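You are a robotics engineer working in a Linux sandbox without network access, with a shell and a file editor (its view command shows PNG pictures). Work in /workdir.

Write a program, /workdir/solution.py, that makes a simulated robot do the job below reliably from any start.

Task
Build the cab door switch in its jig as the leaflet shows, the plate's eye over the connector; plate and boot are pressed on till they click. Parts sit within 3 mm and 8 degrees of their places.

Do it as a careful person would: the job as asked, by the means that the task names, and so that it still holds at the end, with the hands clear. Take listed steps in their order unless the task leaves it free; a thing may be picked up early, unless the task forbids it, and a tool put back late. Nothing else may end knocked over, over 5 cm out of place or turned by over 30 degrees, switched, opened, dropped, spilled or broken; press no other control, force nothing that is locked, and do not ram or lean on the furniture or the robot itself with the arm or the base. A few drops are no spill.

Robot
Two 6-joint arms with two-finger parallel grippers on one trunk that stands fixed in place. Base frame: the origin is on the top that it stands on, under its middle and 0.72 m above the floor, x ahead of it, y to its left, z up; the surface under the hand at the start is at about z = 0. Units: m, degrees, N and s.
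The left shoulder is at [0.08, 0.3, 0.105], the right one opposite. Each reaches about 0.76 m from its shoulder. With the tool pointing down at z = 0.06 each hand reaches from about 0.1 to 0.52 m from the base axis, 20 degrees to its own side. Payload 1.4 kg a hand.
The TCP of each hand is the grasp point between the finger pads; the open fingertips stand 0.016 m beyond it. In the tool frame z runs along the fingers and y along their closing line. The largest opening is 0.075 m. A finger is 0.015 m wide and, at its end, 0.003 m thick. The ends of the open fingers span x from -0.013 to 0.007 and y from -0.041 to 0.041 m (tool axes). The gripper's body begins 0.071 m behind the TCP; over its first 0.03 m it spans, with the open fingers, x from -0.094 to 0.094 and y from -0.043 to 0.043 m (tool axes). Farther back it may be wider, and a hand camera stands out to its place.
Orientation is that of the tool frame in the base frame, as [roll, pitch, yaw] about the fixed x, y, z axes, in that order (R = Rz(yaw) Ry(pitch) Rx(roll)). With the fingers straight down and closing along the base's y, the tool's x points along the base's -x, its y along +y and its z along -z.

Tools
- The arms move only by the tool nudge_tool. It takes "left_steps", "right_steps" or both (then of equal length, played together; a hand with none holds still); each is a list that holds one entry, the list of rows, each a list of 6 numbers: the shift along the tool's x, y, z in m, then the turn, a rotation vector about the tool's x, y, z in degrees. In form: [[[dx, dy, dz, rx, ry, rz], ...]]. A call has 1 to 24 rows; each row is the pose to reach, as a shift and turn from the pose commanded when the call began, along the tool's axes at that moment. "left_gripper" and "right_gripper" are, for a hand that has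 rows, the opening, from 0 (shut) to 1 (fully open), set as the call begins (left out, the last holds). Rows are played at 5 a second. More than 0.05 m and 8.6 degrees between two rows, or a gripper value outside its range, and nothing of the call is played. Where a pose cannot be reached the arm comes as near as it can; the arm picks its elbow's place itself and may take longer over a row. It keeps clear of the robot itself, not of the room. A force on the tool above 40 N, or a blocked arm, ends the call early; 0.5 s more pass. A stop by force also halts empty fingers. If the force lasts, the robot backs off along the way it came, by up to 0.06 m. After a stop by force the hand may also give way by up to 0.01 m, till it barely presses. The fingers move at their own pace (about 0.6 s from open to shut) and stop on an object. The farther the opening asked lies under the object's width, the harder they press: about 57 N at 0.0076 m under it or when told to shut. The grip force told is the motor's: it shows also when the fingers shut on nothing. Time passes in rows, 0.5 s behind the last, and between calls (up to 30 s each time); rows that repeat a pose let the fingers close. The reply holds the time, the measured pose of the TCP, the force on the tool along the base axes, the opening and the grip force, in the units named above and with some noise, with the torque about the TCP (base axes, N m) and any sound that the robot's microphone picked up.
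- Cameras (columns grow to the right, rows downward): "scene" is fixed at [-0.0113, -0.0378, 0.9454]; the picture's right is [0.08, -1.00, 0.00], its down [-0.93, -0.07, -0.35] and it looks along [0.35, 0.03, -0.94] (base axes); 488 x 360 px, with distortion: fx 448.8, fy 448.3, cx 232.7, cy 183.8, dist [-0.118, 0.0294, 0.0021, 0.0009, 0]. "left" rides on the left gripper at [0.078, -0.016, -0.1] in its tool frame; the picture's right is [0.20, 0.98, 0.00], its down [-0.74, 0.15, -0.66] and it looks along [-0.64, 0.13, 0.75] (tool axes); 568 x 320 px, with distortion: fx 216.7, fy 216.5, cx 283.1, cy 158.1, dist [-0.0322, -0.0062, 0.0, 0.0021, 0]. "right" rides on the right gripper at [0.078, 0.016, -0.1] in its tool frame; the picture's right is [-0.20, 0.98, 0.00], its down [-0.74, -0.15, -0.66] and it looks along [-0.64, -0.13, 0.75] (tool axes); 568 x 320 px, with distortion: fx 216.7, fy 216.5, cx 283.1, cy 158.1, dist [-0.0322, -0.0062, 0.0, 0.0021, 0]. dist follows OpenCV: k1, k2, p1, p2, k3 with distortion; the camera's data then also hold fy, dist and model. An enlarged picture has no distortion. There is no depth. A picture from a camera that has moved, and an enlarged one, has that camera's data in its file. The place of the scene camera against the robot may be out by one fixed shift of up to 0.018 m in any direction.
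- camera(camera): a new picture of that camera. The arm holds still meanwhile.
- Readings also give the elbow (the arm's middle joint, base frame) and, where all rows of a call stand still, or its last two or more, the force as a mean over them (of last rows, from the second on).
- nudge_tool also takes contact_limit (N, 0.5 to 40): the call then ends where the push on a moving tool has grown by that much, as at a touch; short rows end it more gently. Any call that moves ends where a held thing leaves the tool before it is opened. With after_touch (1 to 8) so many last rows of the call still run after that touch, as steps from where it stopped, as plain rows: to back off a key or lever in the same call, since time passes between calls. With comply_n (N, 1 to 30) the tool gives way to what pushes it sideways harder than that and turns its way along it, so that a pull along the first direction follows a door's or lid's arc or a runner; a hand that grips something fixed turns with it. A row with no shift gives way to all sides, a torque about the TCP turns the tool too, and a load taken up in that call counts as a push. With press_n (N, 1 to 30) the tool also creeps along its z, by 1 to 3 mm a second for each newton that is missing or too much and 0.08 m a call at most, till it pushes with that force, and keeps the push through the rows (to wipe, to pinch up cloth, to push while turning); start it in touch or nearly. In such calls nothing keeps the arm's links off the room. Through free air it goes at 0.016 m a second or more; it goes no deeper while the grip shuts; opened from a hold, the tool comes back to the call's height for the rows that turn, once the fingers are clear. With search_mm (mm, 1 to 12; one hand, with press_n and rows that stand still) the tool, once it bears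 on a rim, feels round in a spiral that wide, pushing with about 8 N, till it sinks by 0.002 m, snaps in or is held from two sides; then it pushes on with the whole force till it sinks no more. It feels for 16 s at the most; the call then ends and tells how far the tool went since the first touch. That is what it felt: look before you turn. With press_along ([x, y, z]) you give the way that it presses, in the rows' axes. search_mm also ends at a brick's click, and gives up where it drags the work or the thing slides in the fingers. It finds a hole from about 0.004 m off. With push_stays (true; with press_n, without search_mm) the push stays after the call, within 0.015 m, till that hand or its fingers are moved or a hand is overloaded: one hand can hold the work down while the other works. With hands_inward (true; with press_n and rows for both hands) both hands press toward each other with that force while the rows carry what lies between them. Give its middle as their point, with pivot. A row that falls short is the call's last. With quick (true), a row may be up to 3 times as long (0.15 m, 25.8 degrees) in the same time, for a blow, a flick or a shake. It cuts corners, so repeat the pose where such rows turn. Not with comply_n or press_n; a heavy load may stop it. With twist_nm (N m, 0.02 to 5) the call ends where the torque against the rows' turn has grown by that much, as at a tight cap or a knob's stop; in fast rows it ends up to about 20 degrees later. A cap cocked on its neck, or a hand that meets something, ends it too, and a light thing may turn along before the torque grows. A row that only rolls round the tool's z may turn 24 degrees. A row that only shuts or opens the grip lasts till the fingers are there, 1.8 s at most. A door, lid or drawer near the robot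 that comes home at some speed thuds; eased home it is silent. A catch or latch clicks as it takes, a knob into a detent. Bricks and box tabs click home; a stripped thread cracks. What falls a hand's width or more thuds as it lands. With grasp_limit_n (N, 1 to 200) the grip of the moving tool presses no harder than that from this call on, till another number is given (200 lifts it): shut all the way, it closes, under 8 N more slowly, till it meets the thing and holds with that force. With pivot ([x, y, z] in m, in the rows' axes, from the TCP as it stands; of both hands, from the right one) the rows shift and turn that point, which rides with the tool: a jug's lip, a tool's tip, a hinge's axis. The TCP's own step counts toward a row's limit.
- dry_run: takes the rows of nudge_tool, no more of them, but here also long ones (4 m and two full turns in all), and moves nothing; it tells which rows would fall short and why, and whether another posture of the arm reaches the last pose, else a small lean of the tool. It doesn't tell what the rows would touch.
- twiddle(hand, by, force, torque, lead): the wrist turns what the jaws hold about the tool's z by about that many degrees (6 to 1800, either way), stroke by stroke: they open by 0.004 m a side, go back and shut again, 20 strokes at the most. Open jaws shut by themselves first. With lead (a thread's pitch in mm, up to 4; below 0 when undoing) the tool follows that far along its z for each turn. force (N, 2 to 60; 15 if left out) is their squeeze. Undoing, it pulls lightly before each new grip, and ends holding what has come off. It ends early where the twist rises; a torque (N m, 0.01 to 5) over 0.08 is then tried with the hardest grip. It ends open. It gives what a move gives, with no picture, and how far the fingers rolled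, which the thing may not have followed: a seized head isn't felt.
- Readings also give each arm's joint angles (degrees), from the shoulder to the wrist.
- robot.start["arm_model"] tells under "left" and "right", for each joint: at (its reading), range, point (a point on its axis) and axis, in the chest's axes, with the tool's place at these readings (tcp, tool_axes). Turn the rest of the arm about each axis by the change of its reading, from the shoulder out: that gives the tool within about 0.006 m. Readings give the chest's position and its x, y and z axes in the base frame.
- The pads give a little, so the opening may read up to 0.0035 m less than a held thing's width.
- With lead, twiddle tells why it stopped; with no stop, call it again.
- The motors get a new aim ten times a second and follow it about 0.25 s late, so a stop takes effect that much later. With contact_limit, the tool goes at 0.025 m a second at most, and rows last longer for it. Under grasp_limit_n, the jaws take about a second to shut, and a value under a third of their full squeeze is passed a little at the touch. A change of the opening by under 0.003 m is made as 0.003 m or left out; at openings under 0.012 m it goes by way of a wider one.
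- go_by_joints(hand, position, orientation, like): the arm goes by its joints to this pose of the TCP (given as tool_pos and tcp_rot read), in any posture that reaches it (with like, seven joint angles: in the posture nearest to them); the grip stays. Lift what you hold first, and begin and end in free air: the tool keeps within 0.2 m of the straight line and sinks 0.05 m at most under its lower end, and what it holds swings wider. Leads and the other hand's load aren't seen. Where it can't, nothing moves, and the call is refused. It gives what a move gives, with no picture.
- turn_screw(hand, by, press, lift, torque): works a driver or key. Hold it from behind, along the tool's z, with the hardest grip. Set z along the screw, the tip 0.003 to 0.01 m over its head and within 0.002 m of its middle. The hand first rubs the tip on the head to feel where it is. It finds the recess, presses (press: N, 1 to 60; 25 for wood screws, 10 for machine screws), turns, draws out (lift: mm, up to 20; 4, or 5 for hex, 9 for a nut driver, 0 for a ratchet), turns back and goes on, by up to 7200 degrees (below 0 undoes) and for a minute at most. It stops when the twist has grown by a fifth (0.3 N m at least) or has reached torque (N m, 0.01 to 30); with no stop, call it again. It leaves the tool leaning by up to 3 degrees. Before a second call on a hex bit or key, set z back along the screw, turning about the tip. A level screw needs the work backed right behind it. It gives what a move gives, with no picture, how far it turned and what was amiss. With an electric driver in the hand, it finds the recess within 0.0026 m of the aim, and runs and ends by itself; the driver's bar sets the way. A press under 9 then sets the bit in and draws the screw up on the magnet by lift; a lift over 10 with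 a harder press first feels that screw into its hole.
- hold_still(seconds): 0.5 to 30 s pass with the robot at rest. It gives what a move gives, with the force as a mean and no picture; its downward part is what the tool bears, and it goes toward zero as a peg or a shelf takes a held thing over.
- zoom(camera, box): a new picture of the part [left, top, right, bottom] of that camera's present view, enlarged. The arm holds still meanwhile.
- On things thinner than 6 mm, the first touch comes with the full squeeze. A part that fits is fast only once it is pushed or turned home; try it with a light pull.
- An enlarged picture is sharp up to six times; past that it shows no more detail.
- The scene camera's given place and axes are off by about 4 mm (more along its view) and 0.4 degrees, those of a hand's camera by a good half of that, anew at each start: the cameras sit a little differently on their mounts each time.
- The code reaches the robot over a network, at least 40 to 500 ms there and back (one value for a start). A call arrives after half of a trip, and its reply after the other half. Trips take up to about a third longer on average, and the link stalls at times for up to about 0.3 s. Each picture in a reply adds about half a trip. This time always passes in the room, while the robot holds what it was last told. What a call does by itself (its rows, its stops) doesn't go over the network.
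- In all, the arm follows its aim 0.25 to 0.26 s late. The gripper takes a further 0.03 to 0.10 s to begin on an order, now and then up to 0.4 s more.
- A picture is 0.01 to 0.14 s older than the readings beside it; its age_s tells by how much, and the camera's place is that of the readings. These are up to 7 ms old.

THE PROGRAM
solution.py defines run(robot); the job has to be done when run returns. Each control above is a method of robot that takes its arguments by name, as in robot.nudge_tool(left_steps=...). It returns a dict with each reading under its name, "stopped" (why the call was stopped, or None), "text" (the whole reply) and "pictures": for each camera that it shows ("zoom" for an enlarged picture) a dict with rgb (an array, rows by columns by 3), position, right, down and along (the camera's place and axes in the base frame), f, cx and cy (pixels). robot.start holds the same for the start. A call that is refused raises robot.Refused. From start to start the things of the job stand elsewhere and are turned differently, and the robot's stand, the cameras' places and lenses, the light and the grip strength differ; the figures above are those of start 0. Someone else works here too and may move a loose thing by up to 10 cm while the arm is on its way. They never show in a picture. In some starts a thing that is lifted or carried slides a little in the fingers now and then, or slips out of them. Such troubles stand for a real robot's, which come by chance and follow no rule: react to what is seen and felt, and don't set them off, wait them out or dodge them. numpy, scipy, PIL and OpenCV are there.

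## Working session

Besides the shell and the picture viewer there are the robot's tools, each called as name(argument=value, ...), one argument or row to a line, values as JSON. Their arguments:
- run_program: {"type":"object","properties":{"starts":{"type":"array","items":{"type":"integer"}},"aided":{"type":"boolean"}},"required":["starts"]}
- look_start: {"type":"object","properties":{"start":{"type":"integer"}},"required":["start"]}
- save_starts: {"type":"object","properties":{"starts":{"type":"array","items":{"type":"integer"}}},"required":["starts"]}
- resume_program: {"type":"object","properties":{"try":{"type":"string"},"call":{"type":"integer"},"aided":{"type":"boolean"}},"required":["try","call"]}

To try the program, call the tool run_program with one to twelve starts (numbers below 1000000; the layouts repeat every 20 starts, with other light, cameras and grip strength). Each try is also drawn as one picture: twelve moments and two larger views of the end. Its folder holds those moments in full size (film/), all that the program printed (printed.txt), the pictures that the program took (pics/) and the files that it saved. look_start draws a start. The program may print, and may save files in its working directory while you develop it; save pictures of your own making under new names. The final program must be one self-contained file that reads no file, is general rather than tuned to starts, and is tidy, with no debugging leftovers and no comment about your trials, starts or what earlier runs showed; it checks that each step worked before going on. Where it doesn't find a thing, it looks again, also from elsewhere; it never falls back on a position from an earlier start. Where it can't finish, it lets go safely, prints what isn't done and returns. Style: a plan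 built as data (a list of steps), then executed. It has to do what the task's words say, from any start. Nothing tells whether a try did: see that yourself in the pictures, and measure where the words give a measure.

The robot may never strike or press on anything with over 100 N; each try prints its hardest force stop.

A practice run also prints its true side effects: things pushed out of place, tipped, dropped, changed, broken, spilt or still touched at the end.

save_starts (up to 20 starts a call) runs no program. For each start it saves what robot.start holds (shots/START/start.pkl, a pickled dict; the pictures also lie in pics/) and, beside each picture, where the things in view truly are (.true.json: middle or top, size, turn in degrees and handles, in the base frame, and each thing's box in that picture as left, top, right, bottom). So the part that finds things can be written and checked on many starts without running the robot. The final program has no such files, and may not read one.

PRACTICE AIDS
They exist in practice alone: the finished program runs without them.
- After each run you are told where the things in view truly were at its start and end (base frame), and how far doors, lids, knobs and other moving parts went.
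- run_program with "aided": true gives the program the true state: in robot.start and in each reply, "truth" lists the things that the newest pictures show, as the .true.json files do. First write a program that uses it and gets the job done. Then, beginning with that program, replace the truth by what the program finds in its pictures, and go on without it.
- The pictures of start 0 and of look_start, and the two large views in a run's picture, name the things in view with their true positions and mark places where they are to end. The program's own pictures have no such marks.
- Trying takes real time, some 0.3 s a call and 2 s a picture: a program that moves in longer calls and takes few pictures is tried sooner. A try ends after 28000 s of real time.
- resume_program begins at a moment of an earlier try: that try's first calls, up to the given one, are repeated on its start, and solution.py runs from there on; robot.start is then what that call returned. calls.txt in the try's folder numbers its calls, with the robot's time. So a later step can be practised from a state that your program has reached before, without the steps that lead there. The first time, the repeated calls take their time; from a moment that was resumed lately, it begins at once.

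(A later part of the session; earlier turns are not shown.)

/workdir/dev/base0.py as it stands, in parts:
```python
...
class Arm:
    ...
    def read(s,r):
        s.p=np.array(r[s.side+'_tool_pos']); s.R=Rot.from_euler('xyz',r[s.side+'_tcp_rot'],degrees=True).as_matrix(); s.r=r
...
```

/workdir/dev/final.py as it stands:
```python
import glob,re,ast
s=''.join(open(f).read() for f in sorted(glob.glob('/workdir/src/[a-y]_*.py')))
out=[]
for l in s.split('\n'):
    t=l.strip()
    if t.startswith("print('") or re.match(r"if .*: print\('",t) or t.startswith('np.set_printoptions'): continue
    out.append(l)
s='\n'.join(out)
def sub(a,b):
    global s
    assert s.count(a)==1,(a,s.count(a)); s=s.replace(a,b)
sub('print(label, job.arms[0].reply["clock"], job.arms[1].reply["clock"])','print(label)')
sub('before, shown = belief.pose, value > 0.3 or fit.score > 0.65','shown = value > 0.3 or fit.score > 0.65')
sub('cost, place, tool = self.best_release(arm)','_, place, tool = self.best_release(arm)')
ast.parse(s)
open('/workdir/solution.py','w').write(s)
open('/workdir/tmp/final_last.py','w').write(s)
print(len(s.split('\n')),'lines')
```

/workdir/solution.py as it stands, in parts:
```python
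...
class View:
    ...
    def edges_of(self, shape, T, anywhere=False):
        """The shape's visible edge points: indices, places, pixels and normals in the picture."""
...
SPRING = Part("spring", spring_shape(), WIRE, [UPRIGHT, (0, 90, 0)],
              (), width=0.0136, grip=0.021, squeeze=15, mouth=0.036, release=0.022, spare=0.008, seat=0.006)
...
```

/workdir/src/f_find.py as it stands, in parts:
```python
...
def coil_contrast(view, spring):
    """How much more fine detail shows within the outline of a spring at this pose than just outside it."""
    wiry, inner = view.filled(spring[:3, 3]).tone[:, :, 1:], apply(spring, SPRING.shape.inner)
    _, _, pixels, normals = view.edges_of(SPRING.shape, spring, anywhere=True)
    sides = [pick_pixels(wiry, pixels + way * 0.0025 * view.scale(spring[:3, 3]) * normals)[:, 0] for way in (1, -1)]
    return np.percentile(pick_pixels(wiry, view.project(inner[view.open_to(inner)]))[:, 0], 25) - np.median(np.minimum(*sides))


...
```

View /workdir/tmp/a.png

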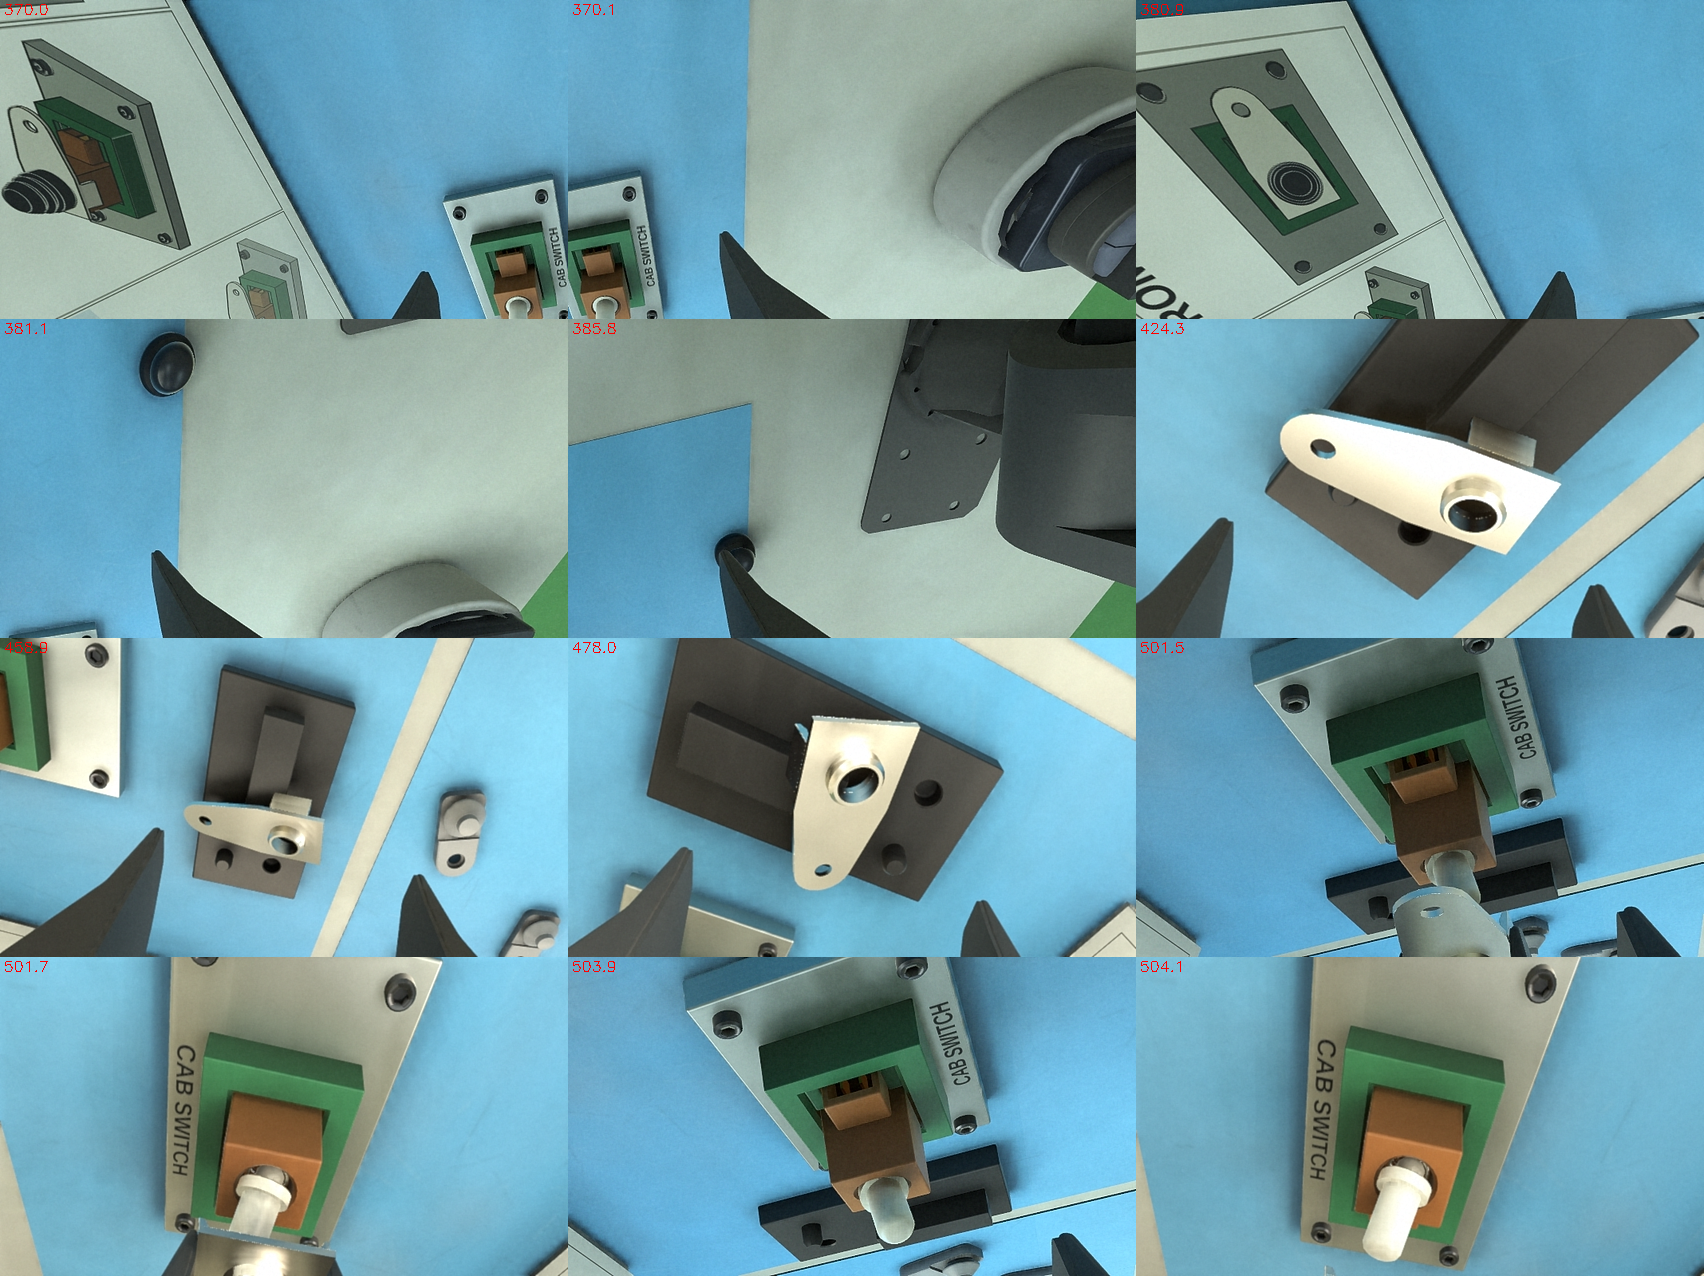

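```bash
cd /workdir; cp -r src tmp/src_v7; python3 - <<'E'
p='/workdir/src/f_find.py'; s=open(p).read()
a='''    _, _, pixels, normals = view.edges_of(SPRING.shape, spring, anywhere=True)
    sides = ['''
b='''    _, _, pixels, normals = view.edges_of(SPRING.shape, spring, anywhere=True)
    if len(pixels) == 0:
        return 0.0
    sides = ['''
assert s.count(a)==1; open(p,'w').write(s.replace(a,b))
E
python3 dev/final.py; python3 dev/names.py; grep -n "print\|open(\|truth\|pickle\|import " solution.py; md5sum solution.py; python3 -m pyflakes solution.py 2>&1 | tail -3; awk 'length>140' solution.py | wc -l
```

```text
2200 lines
unused globals ['run']
unused methods set()
unknown attrs set()
unread attrs set()
1:import copy
2:import heapq
3:import itertools
4:from dataclasses import dataclass, field, replace
5:from functools import cached_property, lru_cache
6:from operator import itemgetter
8:import cv2
9:import numpy as np
10:from scipy.ndimage import maximum_filter1d
11:from scipy.optimize import least_squares
12:from scipy.spatial import ConvexHull
13:from scipy.spatial.distance import cdist
14:from scipy.spatial.transform import Rotation
2172:        print(f"  {trouble}")
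2194:        print(label)
2197:            print("Not done: " + "; ".join(step[0] for step in PLAN[index:]) + ".")
2199:    print("The switch is built.")
6e5e88c29b0bb0a1d67400b6e1cdff8c  solution.py
python3.13: No module named pyflakes
0
```

run_program(
  starts=[700,701,702,703,704,705,706,707,708,709,710,711],
)

```text
start 700: the program ran to its end; ended at 441 s after 281 calls; force stops 0; side effects: none; picture: runs/047_start700/film.png
truly, at the start (base frame, m): brown switch housing middle [0.293, -0.046, 0.018], turned -62.0 degrees; coil spring middle [0.441, 0.177, 0.013], turned -111.0 degrees; white plunger middle [0.44, 0.074, 0.015], turned -130.0 degrees; steel switch plate middle [0.186, -0.009, 0.006], turned -108.0 degrees; black rubber boot middle [0.169, -0.113, 0.011], turned -22.0 degrees; boot tip middle [0.388, 0.31, 0.018], slid to 0.0 (shut 0.0, open 0.004); grey switch cover middle [0.401, 0.306, 0.008], turned -16.0 degrees; boot tip middle [0.378, 0.38, 0.018], slid to 0.0 (shut 0.0, open 0.004); grey switch cover middle [0.392, 0.381, 0.008], turned 6.0 degrees; grey switch cover middle [0.291, 0.308, 0.008], turned 11.0 degrees; small kit board middle [0.338, 0.195, 0.011], turned -90.0 degrees; grey switch cover middle [0.282, 0.373, 0.008], turned -10.0 degrees; red thumb screw middle [0.418, 0.49, 0.024], turned -90.0 degrees; red thumb screw middle [0.418, 0.53, 0.024], turned -90.0 degrees; screw holder middle [0.418, 0.55, 0.008], turned -90.0 degrees; red thumb screw middle [0.418, 0.57, 0.024], turned -90.0 degrees
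truly, at the end (base frame, m): brown switch housing middle [0.318, 0.062, 0.03], turned -90.0 degrees; coil spring middle [0.317, 0.07, 0.031], turned -63.0 degrees; white plunger middle [0.318, 0.07, 0.052], turned -82.0 degrees; steel switch plate middle [0.318, 0.052, 0.047], turned -91.0 degrees; black rubber boot middle [0.318, 0.07, 0.061], turned 22.0 degrees; grey switch cover middle [0.282, 0.373, 0.008], turned -10.0 degrees; grey switch cover middle [0.291, 0.308, 0.008], turned 11.0 degrees; boot tip middle [0.378, 0.38, 0.018], slid to 0.0 (shut 0.0, open 0.004); boot tip middle [0.388, 0.31, 0.018], slid to 0.0 (shut 0.0, open 0.004); grey switch cover middle [0.392, 0.381, 0.008], turned 6.0 degrees; small kit board middle [0.338, 0.195, 0.011], turned -90.0 degrees; grey switch cover middle [0.401, 0.306, 0.008], turned -16.0 degrees; red thumb screw middle [0.418, 0.49, 0.024], turned -90.0 degrees; red thumb screw middle [0.418, 0.53, 0.024], turned -90.0 degrees; screw holder middle [0.418, 0.55, 0.008], turned -90.0 degrees; red thumb screw middle [0.418, 0.57, 0.024], turned -90.0 degrees
truly, parts that move: boot tip slides from 0 (shut) to 4 (open) mm: 0 at the start, 0 to 0 on the way, 0 at the end
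find the jig
measure the arms against the jig
find the parts
put the housing into the pocket
put the spring into the bore
put the plunger on the spring
put the plate on, its eye over the connector
press the plate till it clicks
put the boot on
press the boot till it clicks
take the hands away
The switch is built.

start 701: the program ran to its end; ended at 652 s after 367 calls; force stops 0; side effects: none; picture: runs/047_start701/film.png
truly, at the start (base frame, m): brown switch housing middle [0.428, 0.032, 0.018], turned 155.0 degrees; coil spring middle [0.444, 0.199, 0.013], turned 51.0 degrees; white plunger middle [0.351, -0.123, 0.015], turned 57.0 degrees; steel switch plate middle [0.304, 0.185, 0.009], turned 45.0 degrees; black rubber boot middle [0.364, -0.178, 0.011], turned 117.0 degrees; boot tip middle [0.388, 0.31, 0.018], slid to 0.0 (shut 0.0, open 0.004); grey switch cover middle [0.401, 0.306, 0.008], turned -16.0 degrees; boot tip middle [0.378, 0.38, 0.018], slid to 0.0 (shut 0.0, open 0.004); grey switch cover middle [0.392, 0.381, 0.008], turned 6.0 degrees; small kit board middle [0.335, 0.228, 0.011], turned -75.0 degrees; grey switch cover middle [0.291, 0.308, 0.008], turned 11.0 degrees; grey switch cover middle [0.282, 0.373, 0.008], turned -10.0 degrees; red thumb screw middle [0.418, 0.49, 0.024], turned -90.0 degrees; red thumb screw middle [0.418, 0.53, 0.024], turned -90.0 degrees; screw holder middle [0.418, 0.55, 0.008], turned -90.0 degrees; red thumb screw middle [0.418, 0.57, 0.024], turned -90.0 degrees
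truly, at the end (base frame, m): brown switch housing middle [0.318, 0.062, 0.03], turned -90.0 degrees; coil spring middle [0.318, 0.07, 0.031], turned 39.0 degrees; steel switch plate middle [0.318, 0.052, 0.047], turned -91.0 degrees; black rubber boot middle [0.318, 0.07, 0.061], turned 158.0 degrees; grey switch cover middle [0.282, 0.373, 0.008], turned -10.0 degrees; grey switch cover middle [0.291, 0.308, 0.008], turned 11.0 degrees; small kit board middle [0.335, 0.228, 0.011], turned -75.0 degrees; boot tip middle [0.378, 0.38, 0.018], slid to 0.0 (shut 0.0, open 0.004); boot tip middle [0.388, 0.31, 0.018], slid to 0.0 (shut 0.0, open 0.004); grey switch cover middle [0.392, 0.381, 0.008], turned 6.0 degrees; grey switch cover middle [0.401, 0.306, 0.008], turned -16.0 degrees; red thumb screw middle [0.418, 0.49, 0.024], turned -90.0 degrees; red thumb screw middle [0.418, 0.53, 0.024], turned -90.0 degrees; screw holder middle [0.418, 0.55, 0.008], turned -90.0 degrees; red thumb screw middle [0.418, 0.57, 0.024], turned -90.0 degrees; leaflet middle [0.587, 0.55, 0.133], turned -90.0 degrees
truly, parts that move: boot tip slides from 0 (shut) to 4 (open) mm: 0 at the start, 0 to 0 on the way, 0 at the end
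find the jig
measure the arms against the jig
find the parts
put the housing into the pocket
  the housing is not where it was seen
put the spring into the bore
put the plunger on the spring
put the plate on, its eye over the connector
press the plate till it clicks
put the boot on
press the boot till it clicks
take the hands away
The switch is built.

start 702: the program ran to its end; ended at 495 s after 301 calls; force stops 0; side effects: none; picture: runs/047_start702/film.png
truly, at the start (base frame, m): brown switch housing middle [0.19, 0.21, 0.018], turned -129.0 degrees; coil spring middle [0.292, -0.096, 0.013], turned 55.0 degrees; white plunger middle [0.242, -0.111, 0.015], turned 25.0 degrees; steel switch plate middle [0.338, 0.216, 0.006], turned -37.0 degrees; black rubber boot middle [0.178, -0.207, 0.011], turned 109.0 degrees; boot tip middle [0.377, 0.268, 0.018], slid to 0.0 (shut 0.0, open 0.004); grey switch cover middle [0.39, 0.266, 0.008], turned -7.0 degrees; boot tip middle [0.328, 0.33, 0.018], slid to 0.0 (shut 0.0, open 0.004); grey switch cover middle [0.342, 0.331, 0.008], turned 6.0 degrees; grey switch cover middle [0.282, 0.251, 0.008], turned 20.0 degrees; red thumb screw middle [0.368, 0.44, 0.024], turned -90.0 degrees; grey switch cover middle [0.232, 0.323, 0.008], turned -10.0 degrees; red thumb screw middle [0.368, 0.48, 0.024], turned -90.0 degrees; small kit board middle [0.288, 0.145, 0.011], turned -90.0 degrees; screw holder middle [0.368, 0.5, 0.008], turned -90.0 degrees; red thumb screw middle [0.368, 0.52, 0.024], turned -90.0 degrees
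truly, at the end (base frame, m): brown switch housing middle [0.268, 0.012, 0.03], turned -90.0 degrees; steel switch plate middle [0.268, 0.002, 0.047], turned -90.0 degrees; black rubber boot middle [0.268, 0.02, 0.061], turned 72.0 degrees; grey switch cover middle [0.232, 0.323, 0.008], turned -10.0 degrees; boot tip middle [0.328, 0.33, 0.018], slid to 0.0 (shut 0.0, open 0.004); grey switch cover middle [0.282, 0.251, 0.008], turned 20.0 degrees; grey switch cover middle [0.342, 0.331, 0.008], turned 6.0 degrees; boot tip middle [0.377, 0.268, 0.018], slid to 0.0 (shut 0.0, open 0.004); red thumb screw middle [0.368, 0.44, 0.024], turned -90.0 degrees; grey switch cover middle [0.39, 0.266, 0.008], turned -7.0 degrees; red thumb screw middle [0.368, 0.48, 0.024], turned -90.0 degrees; small kit board middle [0.288, 0.145, 0.011], turned -90.0 degrees; screw holder middle [0.368, 0.5, 0.008], turned -90.0 degrees; red thumb screw middle [0.368, 0.52, 0.024], turned -90.0 degrees; leaflet middle [0.537, 0.5, 0.133], turned -90.0 degrees; leaflet middle [0.498, -0.072, 0.133], turned -96.0 degrees
truly, parts that move: boot tip slides from 0 (shut) to 4 (open) mm: 0 at the start, 0 to 0 on the way, 0 at the end
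find the jig
measure the arms against the jig
find the parts
put the housing into the pocket
put the spring into the bore
put the plunger on the spring
put the plate on, its eye over the connector
  the plate has slipped out of the fingers
press the plate till it clicks
put the boot on
press the boot till it clicks
take the hands away
The switch is built.

start 703: the program ran to its end; ended at 513 s after 350 calls; force stops 0; side effects: none; picture: runs/047_start703/film.png
truly, at the start (base frame, m): brown switch housing middle [0.104, -0.161, 0.018], turned 130.0 degrees; coil spring middle [0.278, -0.192, 0.013], turned 153.0 degrees; white plunger middle [0.194, 0.053, 0.015], turned 66.0 degrees; steel switch plate middle [0.256, -0.105, 0.009], turned 131.0 degrees; black rubber boot middle [0.214, -0.003, 0.011], turned -14.0 degrees; red thumb screw middle [0.418, 0.34, 0.024], turned -90.0 degrees; red thumb screw middle [0.418, 0.38, 0.024], turned -90.0 degrees; boot tip middle [0.378, 0.23, 0.018], slid to 0.0 (shut 0.0, open 0.004); grey switch cover middle [0.392, 0.231, 0.008], turned 6.0 degrees; red thumb screw middle [0.418, 0.42, 0.024], turned -90.0 degrees; screw holder middle [0.418, 0.4, 0.008], turned -90.0 degrees; boot tip middle [0.388, 0.16, 0.018], slid to 0.0 (shut 0.0, open 0.004); grey switch cover middle [0.401, 0.156, 0.008], turned -16.0 degrees; leaflet middle [0.587, 0.4, 0.133], turned -90.0 degrees; leaflet middle [0.571, -0.126, 0.133], turned -91.0 degrees; small kit board middle [0.338, 0.045, 0.011], turned -90.0 degrees
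truly, at the end (base frame, m): brown switch housing middle [0.318, -0.088, 0.03], turned -90.0 degrees; steel switch plate middle [0.318, -0.098, 0.047], turned -90.0 degrees; black rubber boot middle [0.318, -0.08, 0.061], turned -38.0 degrees; boot tip middle [0.268, 0.225, 0.018], slid to 0.0 (shut 0.0, open 0.004); grey switch cover middle [0.282, 0.223, 0.008], turned -10.0 degrees; boot tip middle [0.378, 0.23, 0.018], slid to 0.0 (shut 0.0, open 0.004); red thumb screw middle [0.418, 0.34, 0.024], turned -90.0 degrees; red thumb screw middle [0.418, 0.38, 0.024], turned -90.0 degrees; grey switch cover middle [0.392, 0.231, 0.008], turned 6.0 degrees; red thumb screw middle [0.418, 0.42, 0.024], turned -90.0 degrees; screw holder middle [0.418, 0.4, 0.008], turned -90.0 degrees; boot tip middle [0.388, 0.16, 0.018], slid to 0.0 (shut 0.0, open 0.004); grey switch cover middle [0.401, 0.156, 0.008], turned -16.0 degrees; switch plunger middle [0.321, 0.605, 0.038], slid to 0.0 (shut 0.0, open 0.008); blue door switch middle [0.321, 0.591, 0.018], turned -90.0 degrees; switch carrier middle [0.343, 0.6, 0.008], turned -90.0 degrees
truly, parts that move: boot tip slides from 0 (shut) to 4 (open) mm: 0 at the start, 0 to 0 on the way, 0 at the end; switch plunger slides from 0 (shut) to 8 (open) mm: 0 at the start, 0 to 0 on the way, 0 at the end
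find the jig
measure the arms against the jig
find the parts
put the housing into the pocket
put the spring into the bore
put the plunger on the spring
put the plate on, its eye over the connector
press the plate till it clicks
put the boot on
press the boot till it clicks
take the hands away
The switch is built.

start 704: the program ran to its end; ended at 489 s after 287 calls; force stops 0; side effects: none; picture: runs/047_start704/film.png
truly, at the start (base frame, m): brown switch housing middle [0.113, -0.131, 0.018], turned 14.0 degrees; white plunger middle [0.366, -0.25, 0.015], turned 76.0 degrees; steel switch plate middle [0.191, -0.08, 0.006], turned 119.0 degrees; black rubber boot middle [0.265, -0.116, 0.011], turned -80.0 degrees; boot tip middle [0.378, 0.28, 0.018], slid to 0.0 (shut 0.0, open 0.004); grey switch cover middle [0.392, 0.281, 0.008], turned 6.0 degrees; red thumb screw middle [0.418, 0.39, 0.024], turned -90.0 degrees; boot tip middle [0.388, 0.21, 0.018], slid to 0.0 (shut 0.0, open 0.004); grey switch cover middle [0.401, 0.206, 0.008], turned -16.0 degrees; red thumb screw middle [0.418, 0.43, 0.024], turned -90.0 degrees; grey switch cover middle [0.282, 0.273, 0.008], turned -10.0 degrees; grey switch cover middle [0.291, 0.208, 0.008], turned 11.0 degrees; screw holder middle [0.418, 0.45, 0.008], turned -90.0 degrees; red thumb screw middle [0.418, 0.47, 0.024], turned -90.0 degrees; small kit board middle [0.338, 0.095, 0.011], turned -90.0 degrees; leaflet middle [0.587, 0.45, 0.133], turned -90.0 degrees
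truly, at the end (base frame, m): brown switch housing middle [0.318, -0.038, 0.03], turned -90.0 degrees; steel switch plate middle [0.318, -0.048, 0.047], turned -90.0 degrees; black rubber boot middle [0.318, -0.03, 0.061], turned -65.0 degrees; grey switch cover middle [0.282, 0.273, 0.008], turned -10.0 degrees; grey switch cover middle [0.291, 0.208, 0.008], turned 11.0 degrees; boot tip middle [0.378, 0.28, 0.018], slid to 0.0 (shut 0.0, open 0.004); grey switch cover middle [0.392, 0.281, 0.008], turned 6.0 degrees; red thumb screw middle [0.418, 0.39, 0.024], turned -90.0 degrees; boot tip middle [0.388, 0.21, 0.018], slid to 0.0 (shut 0.0, open 0.004); red thumb screw middle [0.418, 0.43, 0.024], turned -90.0 degrees; grey switch cover middle [0.401, 0.206, 0.008], turned -16.0 degrees; red thumb screw middle [0.418, 0.47, 0.024], turned -90.0 degrees; screw holder middle [0.418, 0.45, 0.008], turned -90.0 degrees; small kit board middle [0.338, 0.095, 0.011], turned -90.0 degrees; blue door switch middle [0.277, 0.641, 0.018], turned -90.0 degrees; blue door switch middle [0.321, 0.641, 0.018], turned -90.0 degrees
truly, parts that move: boot tip slides from 0 (shut) to 4 (open) mm: 0 at the start, 0 to 0 on the way, 0 at the end
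find the jig
measure the arms against the jig
find the parts
put the housing into the pocket
put the spring into the bore
put the plunger on the spring
put the plate on, its eye over the connector
press the plate till it clicks
put the boot on
press the boot till it clicks
take the hands away
The switch is built.

start 705: the program ran to its end; ended at 510 s after 305 calls; force stops 0; side effects: none; picture: runs/047_start705/film.png
truly, at the start (base frame, m): brown switch housing middle [0.368, -0.103, 0.018], turned -93.0 degrees; coil spring middle [0.2, -0.153, 0.013], turned 41.0 degrees; white plunger middle [0.242, -0.219, 0.015], turned 52.0 degrees; steel switch plate middle [0.285, -0.03, 0.013], turned -1.0 degrees; black rubber boot middle [0.125, -0.127, 0.011], turned 109.0 degrees; red thumb screw middle [0.368, 0.34, 0.024], turned -90.0 degrees; red thumb screw middle [0.368, 0.38, 0.024], turned -90.0 degrees; boot tip middle [0.328, 0.23, 0.018], slid to 0.0 (shut 0.0, open 0.004); grey switch cover middle [0.342, 0.231, 0.008], turned 6.0 degrees; red thumb screw middle [0.368, 0.42, 0.024], turned -90.0 degrees; screw holder middle [0.368, 0.4, 0.008], turned -90.0 degrees; leaflet middle [0.537, 0.4, 0.133], turned -90.0 degrees; boot tip middle [0.338, 0.16, 0.018], slid to 0.0 (shut 0.0, open 0.004); grey switch cover middle [0.351, 0.156, 0.008], turned -16.0 degrees; grey switch cover middle [0.241, 0.158, 0.008], turned 11.0 degrees; boot tip middle [0.228, 0.155, 0.018], slid to 0.0 (shut 0.0, open 0.004)
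truly, at the end (base frame, m): brown switch housing middle [0.268, -0.088, 0.03], turned -90.0 degrees; steel switch plate middle [0.268, -0.098, 0.047], turned -90.0 degrees; black rubber boot middle [0.268, -0.08, 0.061], turned 106.0 degrees; red thumb screw middle [0.368, 0.34, 0.024], turned -90.0 degrees; red thumb screw middle [0.368, 0.38, 0.024], turned -90.0 degrees; boot tip middle [0.328, 0.23, 0.018], slid to 0.0 (shut 0.0, open 0.004); red thumb screw middle [0.368, 0.42, 0.024], turned -90.0 degrees; grey switch cover middle [0.342, 0.231, 0.008], turned 6.0 degrees; screw holder middle [0.368, 0.4, 0.008], turned -90.0 degrees; boot tip middle [0.228, 0.155, 0.018], slid to 0.0 (shut 0.0, open 0.004); grey switch cover middle [0.241, 0.158, 0.008], turned 11.0 degrees; boot tip middle [0.338, 0.16, 0.018], slid to 0.0 (shut 0.0, open 0.004); grey switch cover middle [0.351, 0.156, 0.008], turned -16.0 degrees; blue door switch middle [0.271, 0.591, 0.018], turned -90.0 degrees; switch plunger middle [0.315, 0.605, 0.038], slid to 0.0 (shut 0.0, open 0.008); switch carrier middle [0.293, 0.6, 0.008], turned -90.0 degrees
truly, parts that move: boot tip slides from 0 (shut) to 4 (open) mm: 0 at the start, 0 to 0 on the way, 0 at the end; switch plunger slides from 0 (shut) to 8 (open) mm: 0 at the start, 0 to 0 on the way, 0 at the end
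find the jig
measure the arms against the jig
find the parts
put the housing into the pocket
put the spring into the bore
put the plunger on the spring
put the plate on, its eye over the connector
press the plate till it clicks
put the boot on
press the boot till it clicks
take the hands away
The switch is built.

start 706: the program ran to its end; ended at 553 s after 327 calls; force stops 0; side effects: none; picture: runs/047_start706/film.png
truly, at the start (base frame, m): brown switch housing middle [0.288, -0.07, 0.018], turned -89.0 degrees; coil spring middle [0.336, 0.148, 0.007], turned -177.0 degrees; white plunger middle [0.387, 0.003, 0.015], turned -106.0 degrees; steel switch plate middle [0.207, 0.006, 0.006], turned 92.0 degrees; black rubber boot middle [0.381, -0.101, 0.011], turned -21.0 degrees; boot tip middle [0.388, 0.31, 0.018], slid to 0.0 (shut 0.0, open 0.004); grey switch cover middle [0.401, 0.306, 0.008], turned -16.0 degrees; boot tip middle [0.378, 0.38, 0.018], slid to 0.0 (shut 0.0, open 0.004); grey switch cover middle [0.392, 0.381, 0.008], turned 6.0 degrees; grey switch cover middle [0.291, 0.308, 0.008], turned 11.0 degrees; small kit board middle [0.338, 0.195, 0.011], turned -90.0 degrees; grey switch cover middle [0.282, 0.373, 0.008], turned -10.0 degrees; boot tip middle [0.268, 0.375, 0.018], slid to 0.0 (shut 0.0, open 0.004); red thumb screw middle [0.418, 0.49, 0.024], turned -90.0 degrees; red thumb screw middle [0.418, 0.53, 0.024], turned -90.0 degrees; screw holder middle [0.418, 0.55, 0.008], turned -90.0 degrees
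truly, at the end (base frame, m): brown switch housing middle [0.318, 0.062, 0.03], turned -90.0 degrees; coil spring middle [0.318, 0.07, 0.031], turned 50.0 degrees; white plunger middle [0.318, 0.07, 0.052], turned -92.0 degrees; steel switch plate middle [0.318, 0.052, 0.047], turned -91.0 degrees; black rubber boot middle [0.318, 0.07, 0.061], turned 5.0 degrees; grey switch cover middle [0.282, 0.373, 0.008], turned -10.0 degrees; grey switch cover middle [0.291, 0.308, 0.008], turned 11.0 degrees; boot tip middle [0.378, 0.38, 0.018], slid to 0.0 (shut 0.0, open 0.004); boot tip middle [0.388, 0.31, 0.018], slid to 0.0 (shut 0.0, open 0.004); grey switch cover middle [0.392, 0.381, 0.008], turned 6.0 degrees; small kit board middle [0.338, 0.195, 0.011], turned -90.0 degrees; grey switch cover middle [0.401, 0.306, 0.008], turned -16.0 degrees; red thumb screw middle [0.418, 0.49, 0.024], turned -90.0 degrees; red thumb screw middle [0.418, 0.53, 0.024], turned -90.0 degrees; screw holder middle [0.418, 0.55, 0.008], turned -90.0 degrees; red thumb screw middle [0.418, 0.57, 0.024], turned -90.0 degrees
truly, parts that move: boot tip slides from 0 (shut) to 4 (open) mm: 0 at the start, 0 to 0 on the way, 0 at the end
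find the jig
measure the arms against the jig
find the parts
put the housing into the pocket
put the spring into the bore
  the spring is not where it was seen
put the plunger on the spring
put the plate on, its eye over the connector
press the plate till it clicks
put the boot on
press the boot till it clicks
take the hands away
The switch is built.

start 707: the program ran to its end; ended at 567 s after 321 calls; force stops 0; side effects: none; picture: runs/047_start707/film.png
truly, at the start (base frame, m): brown switch housing middle [0.351, -0.065, 0.018], turned 75.0 degrees; coil spring middle [0.295, 0.11, 0.013], turned -103.0 degrees; white plunger middle [0.17, -0.136, 0.015], turned 75.0 degrees; steel switch plate middle [0.122, 0.203, 0.015], turned -90.0 degrees; black rubber boot middle [0.084, -0.048, 0.011], turned -33.0 degrees; grey switch cover middle [0.301, 0.306, 0.008], turned -16.0 degrees; boot tip middle [0.288, 0.31, 0.018], slid to 0.0 (shut 0.0, open 0.004); boot tip middle [0.278, 0.38, 0.018], slid to 0.0 (shut 0.0, open 0.004); grey switch cover middle [0.292, 0.381, 0.008], turned 6.0 degrees; grey switch cover middle [0.191, 0.308, 0.008], turned 11.0 degrees; small kit board middle [0.168, 0.176, 0.011], turned -81.0 degrees; leaflet middle [0.5, -0.053, 0.133], turned -90.0 degrees; red thumb screw middle [0.318, 0.49, 0.024], turned -90.0 degrees; red thumb screw middle [0.318, 0.53, 0.024], turned -90.0 degrees; leaflet middle [0.487, 0.55, 0.133], turned -90.0 degrees; screw holder middle [0.318, 0.55, 0.008], turned -90.0 degrees
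truly, at the end (base frame, m): brown switch housing middle [0.218, 0.062, 0.03], turned -90.0 degrees; steel switch plate middle [0.218, 0.052, 0.047], turned -90.0 degrees; black rubber boot middle [0.218, 0.07, 0.061], turned -11.0 degrees; grey switch cover middle [0.191, 0.308, 0.008], turned 11.0 degrees; boot tip middle [0.278, 0.38, 0.018], slid to 0.0 (shut 0.0, open 0.004); boot tip middle [0.288, 0.31, 0.018], slid to 0.0 (shut 0.0, open 0.004); grey switch cover middle [0.182, 0.373, 0.008], turned -10.0 degrees; grey switch cover middle [0.292, 0.381, 0.008], turned 6.0 degrees; grey switch cover middle [0.301, 0.306, 0.008], turned -16.0 degrees; red thumb screw middle [0.318, 0.49, 0.024], turned -90.0 degrees; small kit board middle [0.17, 0.173, 0.011], turned -81.0 degrees; red thumb screw middle [0.318, 0.53, 0.024], turned -90.0 degrees; screw holder middle [0.318, 0.55, 0.008], turned -90.0 degrees; red thumb screw middle [0.318, 0.57, 0.024], turned -90.0 degrees; leaflet middle [0.487, 0.55, 0.133], turned -90.0 degrees; leaflet middle [0.5, -0.053, 0.133], turned -90.0 degrees
truly, parts that move: boot tip slides from 0 (shut) to 4 (open) mm: 0 at the start, 0 to 0 on the way, 0 at the end
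find the jig
measure the arms against the jig
find the parts
put the housing into the pocket
put the spring into the bore
put the plunger on the spring
put the plate on, its eye over the connector
press the plate till it clicks
put the boot on
press the boot till it clicks
take the hands away
The switch is built.

start 708: the program ran to its end; ended at 539 s after 309 calls; force stops 0; side effects: none; picture: runs/047_start708/film.png
truly, at the start (base frame, m): brown switch housing middle [0.132, -0.221, 0.018], turned -50.0 degrees; coil spring middle [0.277, -0.191, 0.013], turned -92.0 degrees; white plunger middle [0.194, 0.122, 0.015], turned -78.0 degrees; steel switch plate middle [0.162, 0.016, 0.006], turned 130.0 degrees; black rubber boot middle [0.32, -0.301, 0.011], turned -77.0 degrees; boot tip middle [0.328, 0.28, 0.018], slid to 0.0 (shut 0.0, open 0.004); grey switch cover middle [0.342, 0.281, 0.008], turned 6.0 degrees; red thumb screw middle [0.368, 0.39, 0.024], turned -90.0 degrees; boot tip middle [0.338, 0.21, 0.018], slid to 0.0 (shut 0.0, open 0.004); grey switch cover middle [0.351, 0.206, 0.008], turned -16.0 degrees; red thumb screw middle [0.368, 0.43, 0.024], turned -90.0 degrees; screw holder middle [0.368, 0.45, 0.008], turned -90.0 degrees; red thumb screw middle [0.368, 0.47, 0.024], turned -90.0 degrees; grey switch cover middle [0.232, 0.273, 0.008], turned -10.0 degrees; leaflet middle [0.537, 0.45, 0.133], turned -90.0 degrees; grey switch cover middle [0.241, 0.208, 0.008], turned 11.0 degrees
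truly, at the end (base frame, m): brown switch housing middle [0.268, -0.038, 0.03], turned -90.0 degrees; steel switch plate middle [0.268, -0.048, 0.047], turned -90.0 degrees; black rubber boot middle [0.268, -0.03, 0.061], turned -19.0 degrees; grey switch cover middle [0.232, 0.273, 0.008], turned -10.0 degrees; boot tip middle [0.328, 0.28, 0.018], slid to 0.0 (shut 0.0, open 0.004); grey switch cover middle [0.241, 0.208, 0.008], turned 11.0 degrees; grey switch cover middle [0.342, 0.281, 0.008], turned 6.0 degrees; red thumb screw middle [0.368, 0.39, 0.024], turned -90.0 degrees; red thumb screw middle [0.368, 0.43, 0.024], turned -90.0 degrees; boot tip middle [0.338, 0.21, 0.018], slid to 0.0 (shut 0.0, open 0.004); grey switch cover middle [0.351, 0.206, 0.008], turned -16.0 degrees; red thumb screw middle [0.368, 0.47, 0.024], turned -90.0 degrees; screw holder middle [0.368, 0.45, 0.008], turned -90.0 degrees; small kit board middle [0.288, 0.095, 0.011], turned -90.0 degrees; leaflet middle [0.537, 0.45, 0.133], turned -90.0 degrees; switch carrier middle [0.293, 0.65, 0.008], turned -90.0 degrees
truly, parts that move: boot tip slides from 0 (shut) to 4 (open) mm: 0 at the start, 0 to 0 on the way, 0 at the end
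find the jig
measure the arms against the jig
find the parts
put the housing into the pocket
put the spring into the bore
put the plunger on the spring
put the plate on, its eye over the connector
press the plate till it clicks
put the boot on
press the boot till it clicks
take the hands away
The switch is built.

start 709: the program ran to its end; ended at 674 s after 381 calls; force stops 0; side effects: none; picture: runs/047_start709/film.png
truly, at the start (base frame, m): brown switch housing middle [0.167, -0.096, 0.018], turned 90.0 degrees; white plunger middle [0.338, 0.066, 0.015], turned 93.0 degrees; steel switch plate middle [0.115, 0.108, 0.006], turned -144.0 degrees; black rubber boot middle [0.314, 0.115, 0.011], turned -169.0 degrees; boot tip middle [0.288, 0.31, 0.018], slid to 0.0 (shut 0.0, open 0.004); grey switch cover middle [0.301, 0.306, 0.008], turned -16.0 degrees; boot tip middle [0.278, 0.38, 0.018], slid to 0.0 (shut 0.0, open 0.004); grey switch cover middle [0.292, 0.381, 0.008], turned 6.0 degrees; leaflet middle [0.488, 0.111, 0.133], turned -92.0 degrees; small kit board middle [0.238, 0.195, 0.011], turned -90.0 degrees; red thumb screw middle [0.318, 0.49, 0.024], turned -90.0 degrees; grey switch cover middle [0.191, 0.308, 0.008], turned 11.0 degrees; grey switch cover middle [0.182, 0.373, 0.008], turned -10.0 degrees; red thumb screw middle [0.318, 0.53, 0.024], turned -90.0 degrees; leaflet middle [0.492, 0.549, 0.133], turned -89.0 degrees; screw holder middle [0.318, 0.55, 0.008], turned -90.0 degrees
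truly, at the end (base frame, m): brown switch housing middle [0.218, 0.062, 0.03], turned -90.0 degrees; white plunger middle [0.218, 0.07, 0.052], turned 106.0 degrees; steel switch plate middle [0.218, 0.052, 0.047], turned -91.0 degrees; black rubber boot middle [0.218, 0.07, 0.061], turned -168.0 degrees; grey switch cover middle [0.191, 0.308, 0.008], turned 11.0 degrees; boot tip middle [0.288, 0.31, 0.018], slid to 0.0 (shut 0.0, open 0.004); boot tip middle [0.278, 0.38, 0.018], slid to 0.0 (shut 0.0, open 0.004); grey switch cover middle [0.301, 0.306, 0.008], turned -16.0 degrees; grey switch cover middle [0.292, 0.381, 0.008], turned 6.0 degrees; small kit board middle [0.238, 0.195, 0.011], turned -90.0 degrees; red thumb screw middle [0.318, 0.49, 0.024], turned -90.0 degrees; red thumb screw middle [0.318, 0.53, 0.024], turned -90.0 degrees; screw holder middle [0.318, 0.55, 0.008], turned -90.0 degrees; red thumb screw middle [0.318, 0.57, 0.024], turned -90.0 degrees; leaflet middle [0.492, 0.549, 0.133], turned -89.0 degrees; leaflet middle [0.488, 0.111, 0.133], turned -92.0 degrees
truly, parts that move: boot tip slides from 0 (shut) to 4 (open) mm: 0 at the start, 0 to 0 on the way, 0 at the end
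find the jig
measure the arms against the jig
find the parts
put the housing into the pocket
put the spring into the bore
  the spring is no longer under the hand
  the spring is not where it was seen
put the plunger on the spring
put the plate on, its eye over the connector
press the plate till it clicks
put the boot on
press the boot till it clicks
take the hands away
The switch is built.

start 710: the program ran to its end; ended at 558 s after 325 calls; force stops 0; side effects: none; picture: runs/047_start710/film.png
truly, at the start (base frame, m): brown switch housing middle [0.167, -0.043, 0.018], turned -173.0 degrees; coil spring middle [0.427, 0.238, 0.013], turned -102.0 degrees; white plunger middle [0.406, 0.0, 0.015], turned -20.0 degrees; steel switch plate middle [0.337, -0.063, 0.006], turned -79.0 degrees; black rubber boot middle [0.398, -0.048, 0.011], turned -64.0 degrees; boot tip middle [0.388, 0.31, 0.018], slid to 0.0 (shut 0.0, open 0.004); grey switch cover middle [0.401, 0.306, 0.008], turned -16.0 degrees; boot tip middle [0.378, 0.38, 0.018], slid to 0.0 (shut 0.0, open 0.004); grey switch cover middle [0.392, 0.381, 0.008], turned 6.0 degrees; grey switch cover middle [0.291, 0.308, 0.008], turned 11.0 degrees; small kit board middle [0.338, 0.195, 0.011], turned -90.0 degrees; grey switch cover middle [0.282, 0.373, 0.008], turned -10.0 degrees; boot tip middle [0.268, 0.375, 0.018], slid to 0.0 (shut 0.0, open 0.004); red thumb screw middle [0.418, 0.49, 0.024], turned -90.0 degrees; red thumb screw middle [0.418, 0.53, 0.024], turned -90.0 degrees; screw holder middle [0.418, 0.55, 0.008], turned -90.0 degrees
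truly, at the end (base frame, m): brown switch housing middle [0.318, 0.062, 0.03], turned -90.0 degrees; coil spring middle [0.319, 0.07, 0.031], turned -135.0 degrees; white plunger middle [0.318, 0.07, 0.052], turned -62.0 degrees; steel switch plate middle [0.318, 0.052, 0.047], turned -90.0 degrees; black rubber boot middle [0.318, 0.07, 0.061], turned -49.0 degrees; boot tip middle [0.268, 0.375, 0.018], slid to 0.0 (shut 0.0, open 0.004); grey switch cover middle [0.282, 0.373, 0.008], turned -10.0 degrees; grey switch cover middle [0.291, 0.308, 0.008], turned 11.0 degrees; boot tip middle [0.378, 0.38, 0.018], slid to 0.0 (shut 0.0, open 0.004); boot tip middle [0.388, 0.31, 0.018], slid to 0.0 (shut 0.0, open 0.004); grey switch cover middle [0.392, 0.381, 0.008], turned 6.0 degrees; small kit board middle [0.338, 0.195, 0.011], turned -90.0 degrees; grey switch cover middle [0.401, 0.306, 0.008], turned -16.0 degrees; red thumb screw middle [0.418, 0.49, 0.024], turned -90.0 degrees; red thumb screw middle [0.418, 0.53, 0.024], turned -90.0 degrees; screw holder middle [0.418, 0.55, 0.008], turned -90.0 degrees
truly, parts that move: boot tip slides from 0 (shut) to 4 (open) mm: 0 at the start, 0 to 0 on the way, 0 at the end
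find the jig
measure the arms against the jig
find the parts
put the housing into the pocket
  the housing is not where it was seen
put the spring into the bore
put the plunger on the spring
put the plate on, its eye over the connector
press the plate till it clicks
put the boot on
press the boot till it clicks
take the hands away
The switch is built.

start 711: the program ran to its end; ended at 642 s after 333 calls; force stops 0; side effects: none; picture: runs/047_start711/film.png
truly, at the start (base frame, m): brown switch housing middle [0.157, -0.163, 0.018], turned -129.0 degrees; coil spring middle [0.345, -0.048, 0.013], turned 171.0 degrees; white plunger middle [0.283, 0.194, 0.015], turned -152.0 degrees; steel switch plate middle [0.228, -0.019, 0.01], turned 111.0 degrees; black rubber boot middle [0.351, -0.12, 0.011], turned -136.0 degrees; boot tip middle [0.338, 0.26, 0.018], slid to 0.0 (shut 0.0, open 0.004); boot tip middle [0.328, 0.33, 0.018], slid to 0.0 (shut 0.0, open 0.004); grey switch cover middle [0.351, 0.256, 0.008], turned -16.0 degrees; grey switch cover middle [0.342, 0.331, 0.008], turned 6.0 degrees; red thumb screw middle [0.368, 0.44, 0.024], turned -90.0 degrees; grey switch cover middle [0.241, 0.258, 0.008], turned 11.0 degrees; grey switch cover middle [0.232, 0.323, 0.008], turned -10.0 degrees; red thumb screw middle [0.368, 0.48, 0.024], turned -90.0 degrees; small kit board middle [0.288, 0.145, 0.011], turned -90.0 degrees; screw holder middle [0.368, 0.5, 0.008], turned -90.0 degrees; red thumb screw middle [0.368, 0.52, 0.024], turned -90.0 degrees
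truly, at the end (base frame, m): brown switch housing middle [0.268, 0.012, 0.03], turned -90.0 degrees; steel switch plate middle [0.268, 0.002, 0.047], turned -90.0 degrees; black rubber boot middle [0.268, 0.02, 0.061], turned -134.0 degrees; grey switch cover middle [0.232, 0.323, 0.008], turned -10.0 degrees; grey switch cover middle [0.241, 0.258, 0.008], turned 11.0 degrees; boot tip middle [0.328, 0.33, 0.018], slid to 0.0 (shut 0.0, open 0.004); grey switch cover middle [0.342, 0.331, 0.008], turned 6.0 degrees; boot tip middle [0.338, 0.26, 0.018], slid to 0.0 (shut 0.0, open 0.004); grey switch cover middle [0.351, 0.256, 0.008], turned -16.0 degrees; red thumb screw middle [0.368, 0.44, 0.024], turned -90.0 degrees; red thumb screw middle [0.368, 0.48, 0.024], turned -90.0 degrees; small kit board middle [0.288, 0.145, 0.011], turned -90.0 degrees; screw holder middle [0.368, 0.5, 0.008], turned -90.0 degrees; red thumb screw middle [0.368, 0.52, 0.024], turned -90.0 degrees; leaflet middle [0.537, 0.5, 0.133], turned -90.0 degrees; blue door switch middle [0.227, 0.691, 0.018], turned -90.0 degrees
truly, parts that move: boot tip slides from 0 (shut) to 4 (open) mm: 0 at the start, 0 to 0 on the way, 0 at the end
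find the jig
measure the arms against the jig
find the parts
put the housing into the pocket
put the spring into the bore
put the plunger on the spring
put the plate on, its eye over the connector
  the plate has slipped out of the fingers
press the plate till it clicks
put the boot on
press the boot till it clicks
take the hands away
The switch is built.
```

```bash
cd /workdir; ls runs/047_start702 runs/047_start702/film | head -40; sed -n 1,12p runs/047_start702/calls.txt; ls runs/047_start702/pics | tail -4; cat runs/047_start702/pics/$(ls runs/047_start702/pics | grep json | tail -1) | head -c 900
```

```text
runs/047_start702:
calls.txt
film
film.png
pics
printed.txt
solution.py

runs/047_start702/film:
00_0s.png
01_22s.png
02_42s.png
03_64s.png
04_90s.png
05_145s.png
06_176s.png
07_223s.png
08_280s.png
09_352s.png
10_416s.png
11_495s.png
1 1.3 s nudge_tool
2 3.3 s nudge_tool
3 3.5 s dry_run
4 6.3 s nudge_tool
5 6.6 s dry_run
6 11.6 s nudge_tool
7 11.8 s zoom
8 12.2 s zoom
9 12.6 s zoom
10 13.0 s dry_run
11 16.4 s nudge_tool
12 16.6 s zoom
335_zoom.json
335_zoom.png
336_zoom.json
336_zoom.png
{"position": [0.1305, 0.2562, 0.166], "right": [0.7962, 0.5926, -0.1222], "down": [0.1949, -0.06, 0.979], "along": [0.5729, -0.8032, -0.1632], "f": 884.7, "cx": 353.4, "cy": 444.5, "age_s": 0.041}
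```

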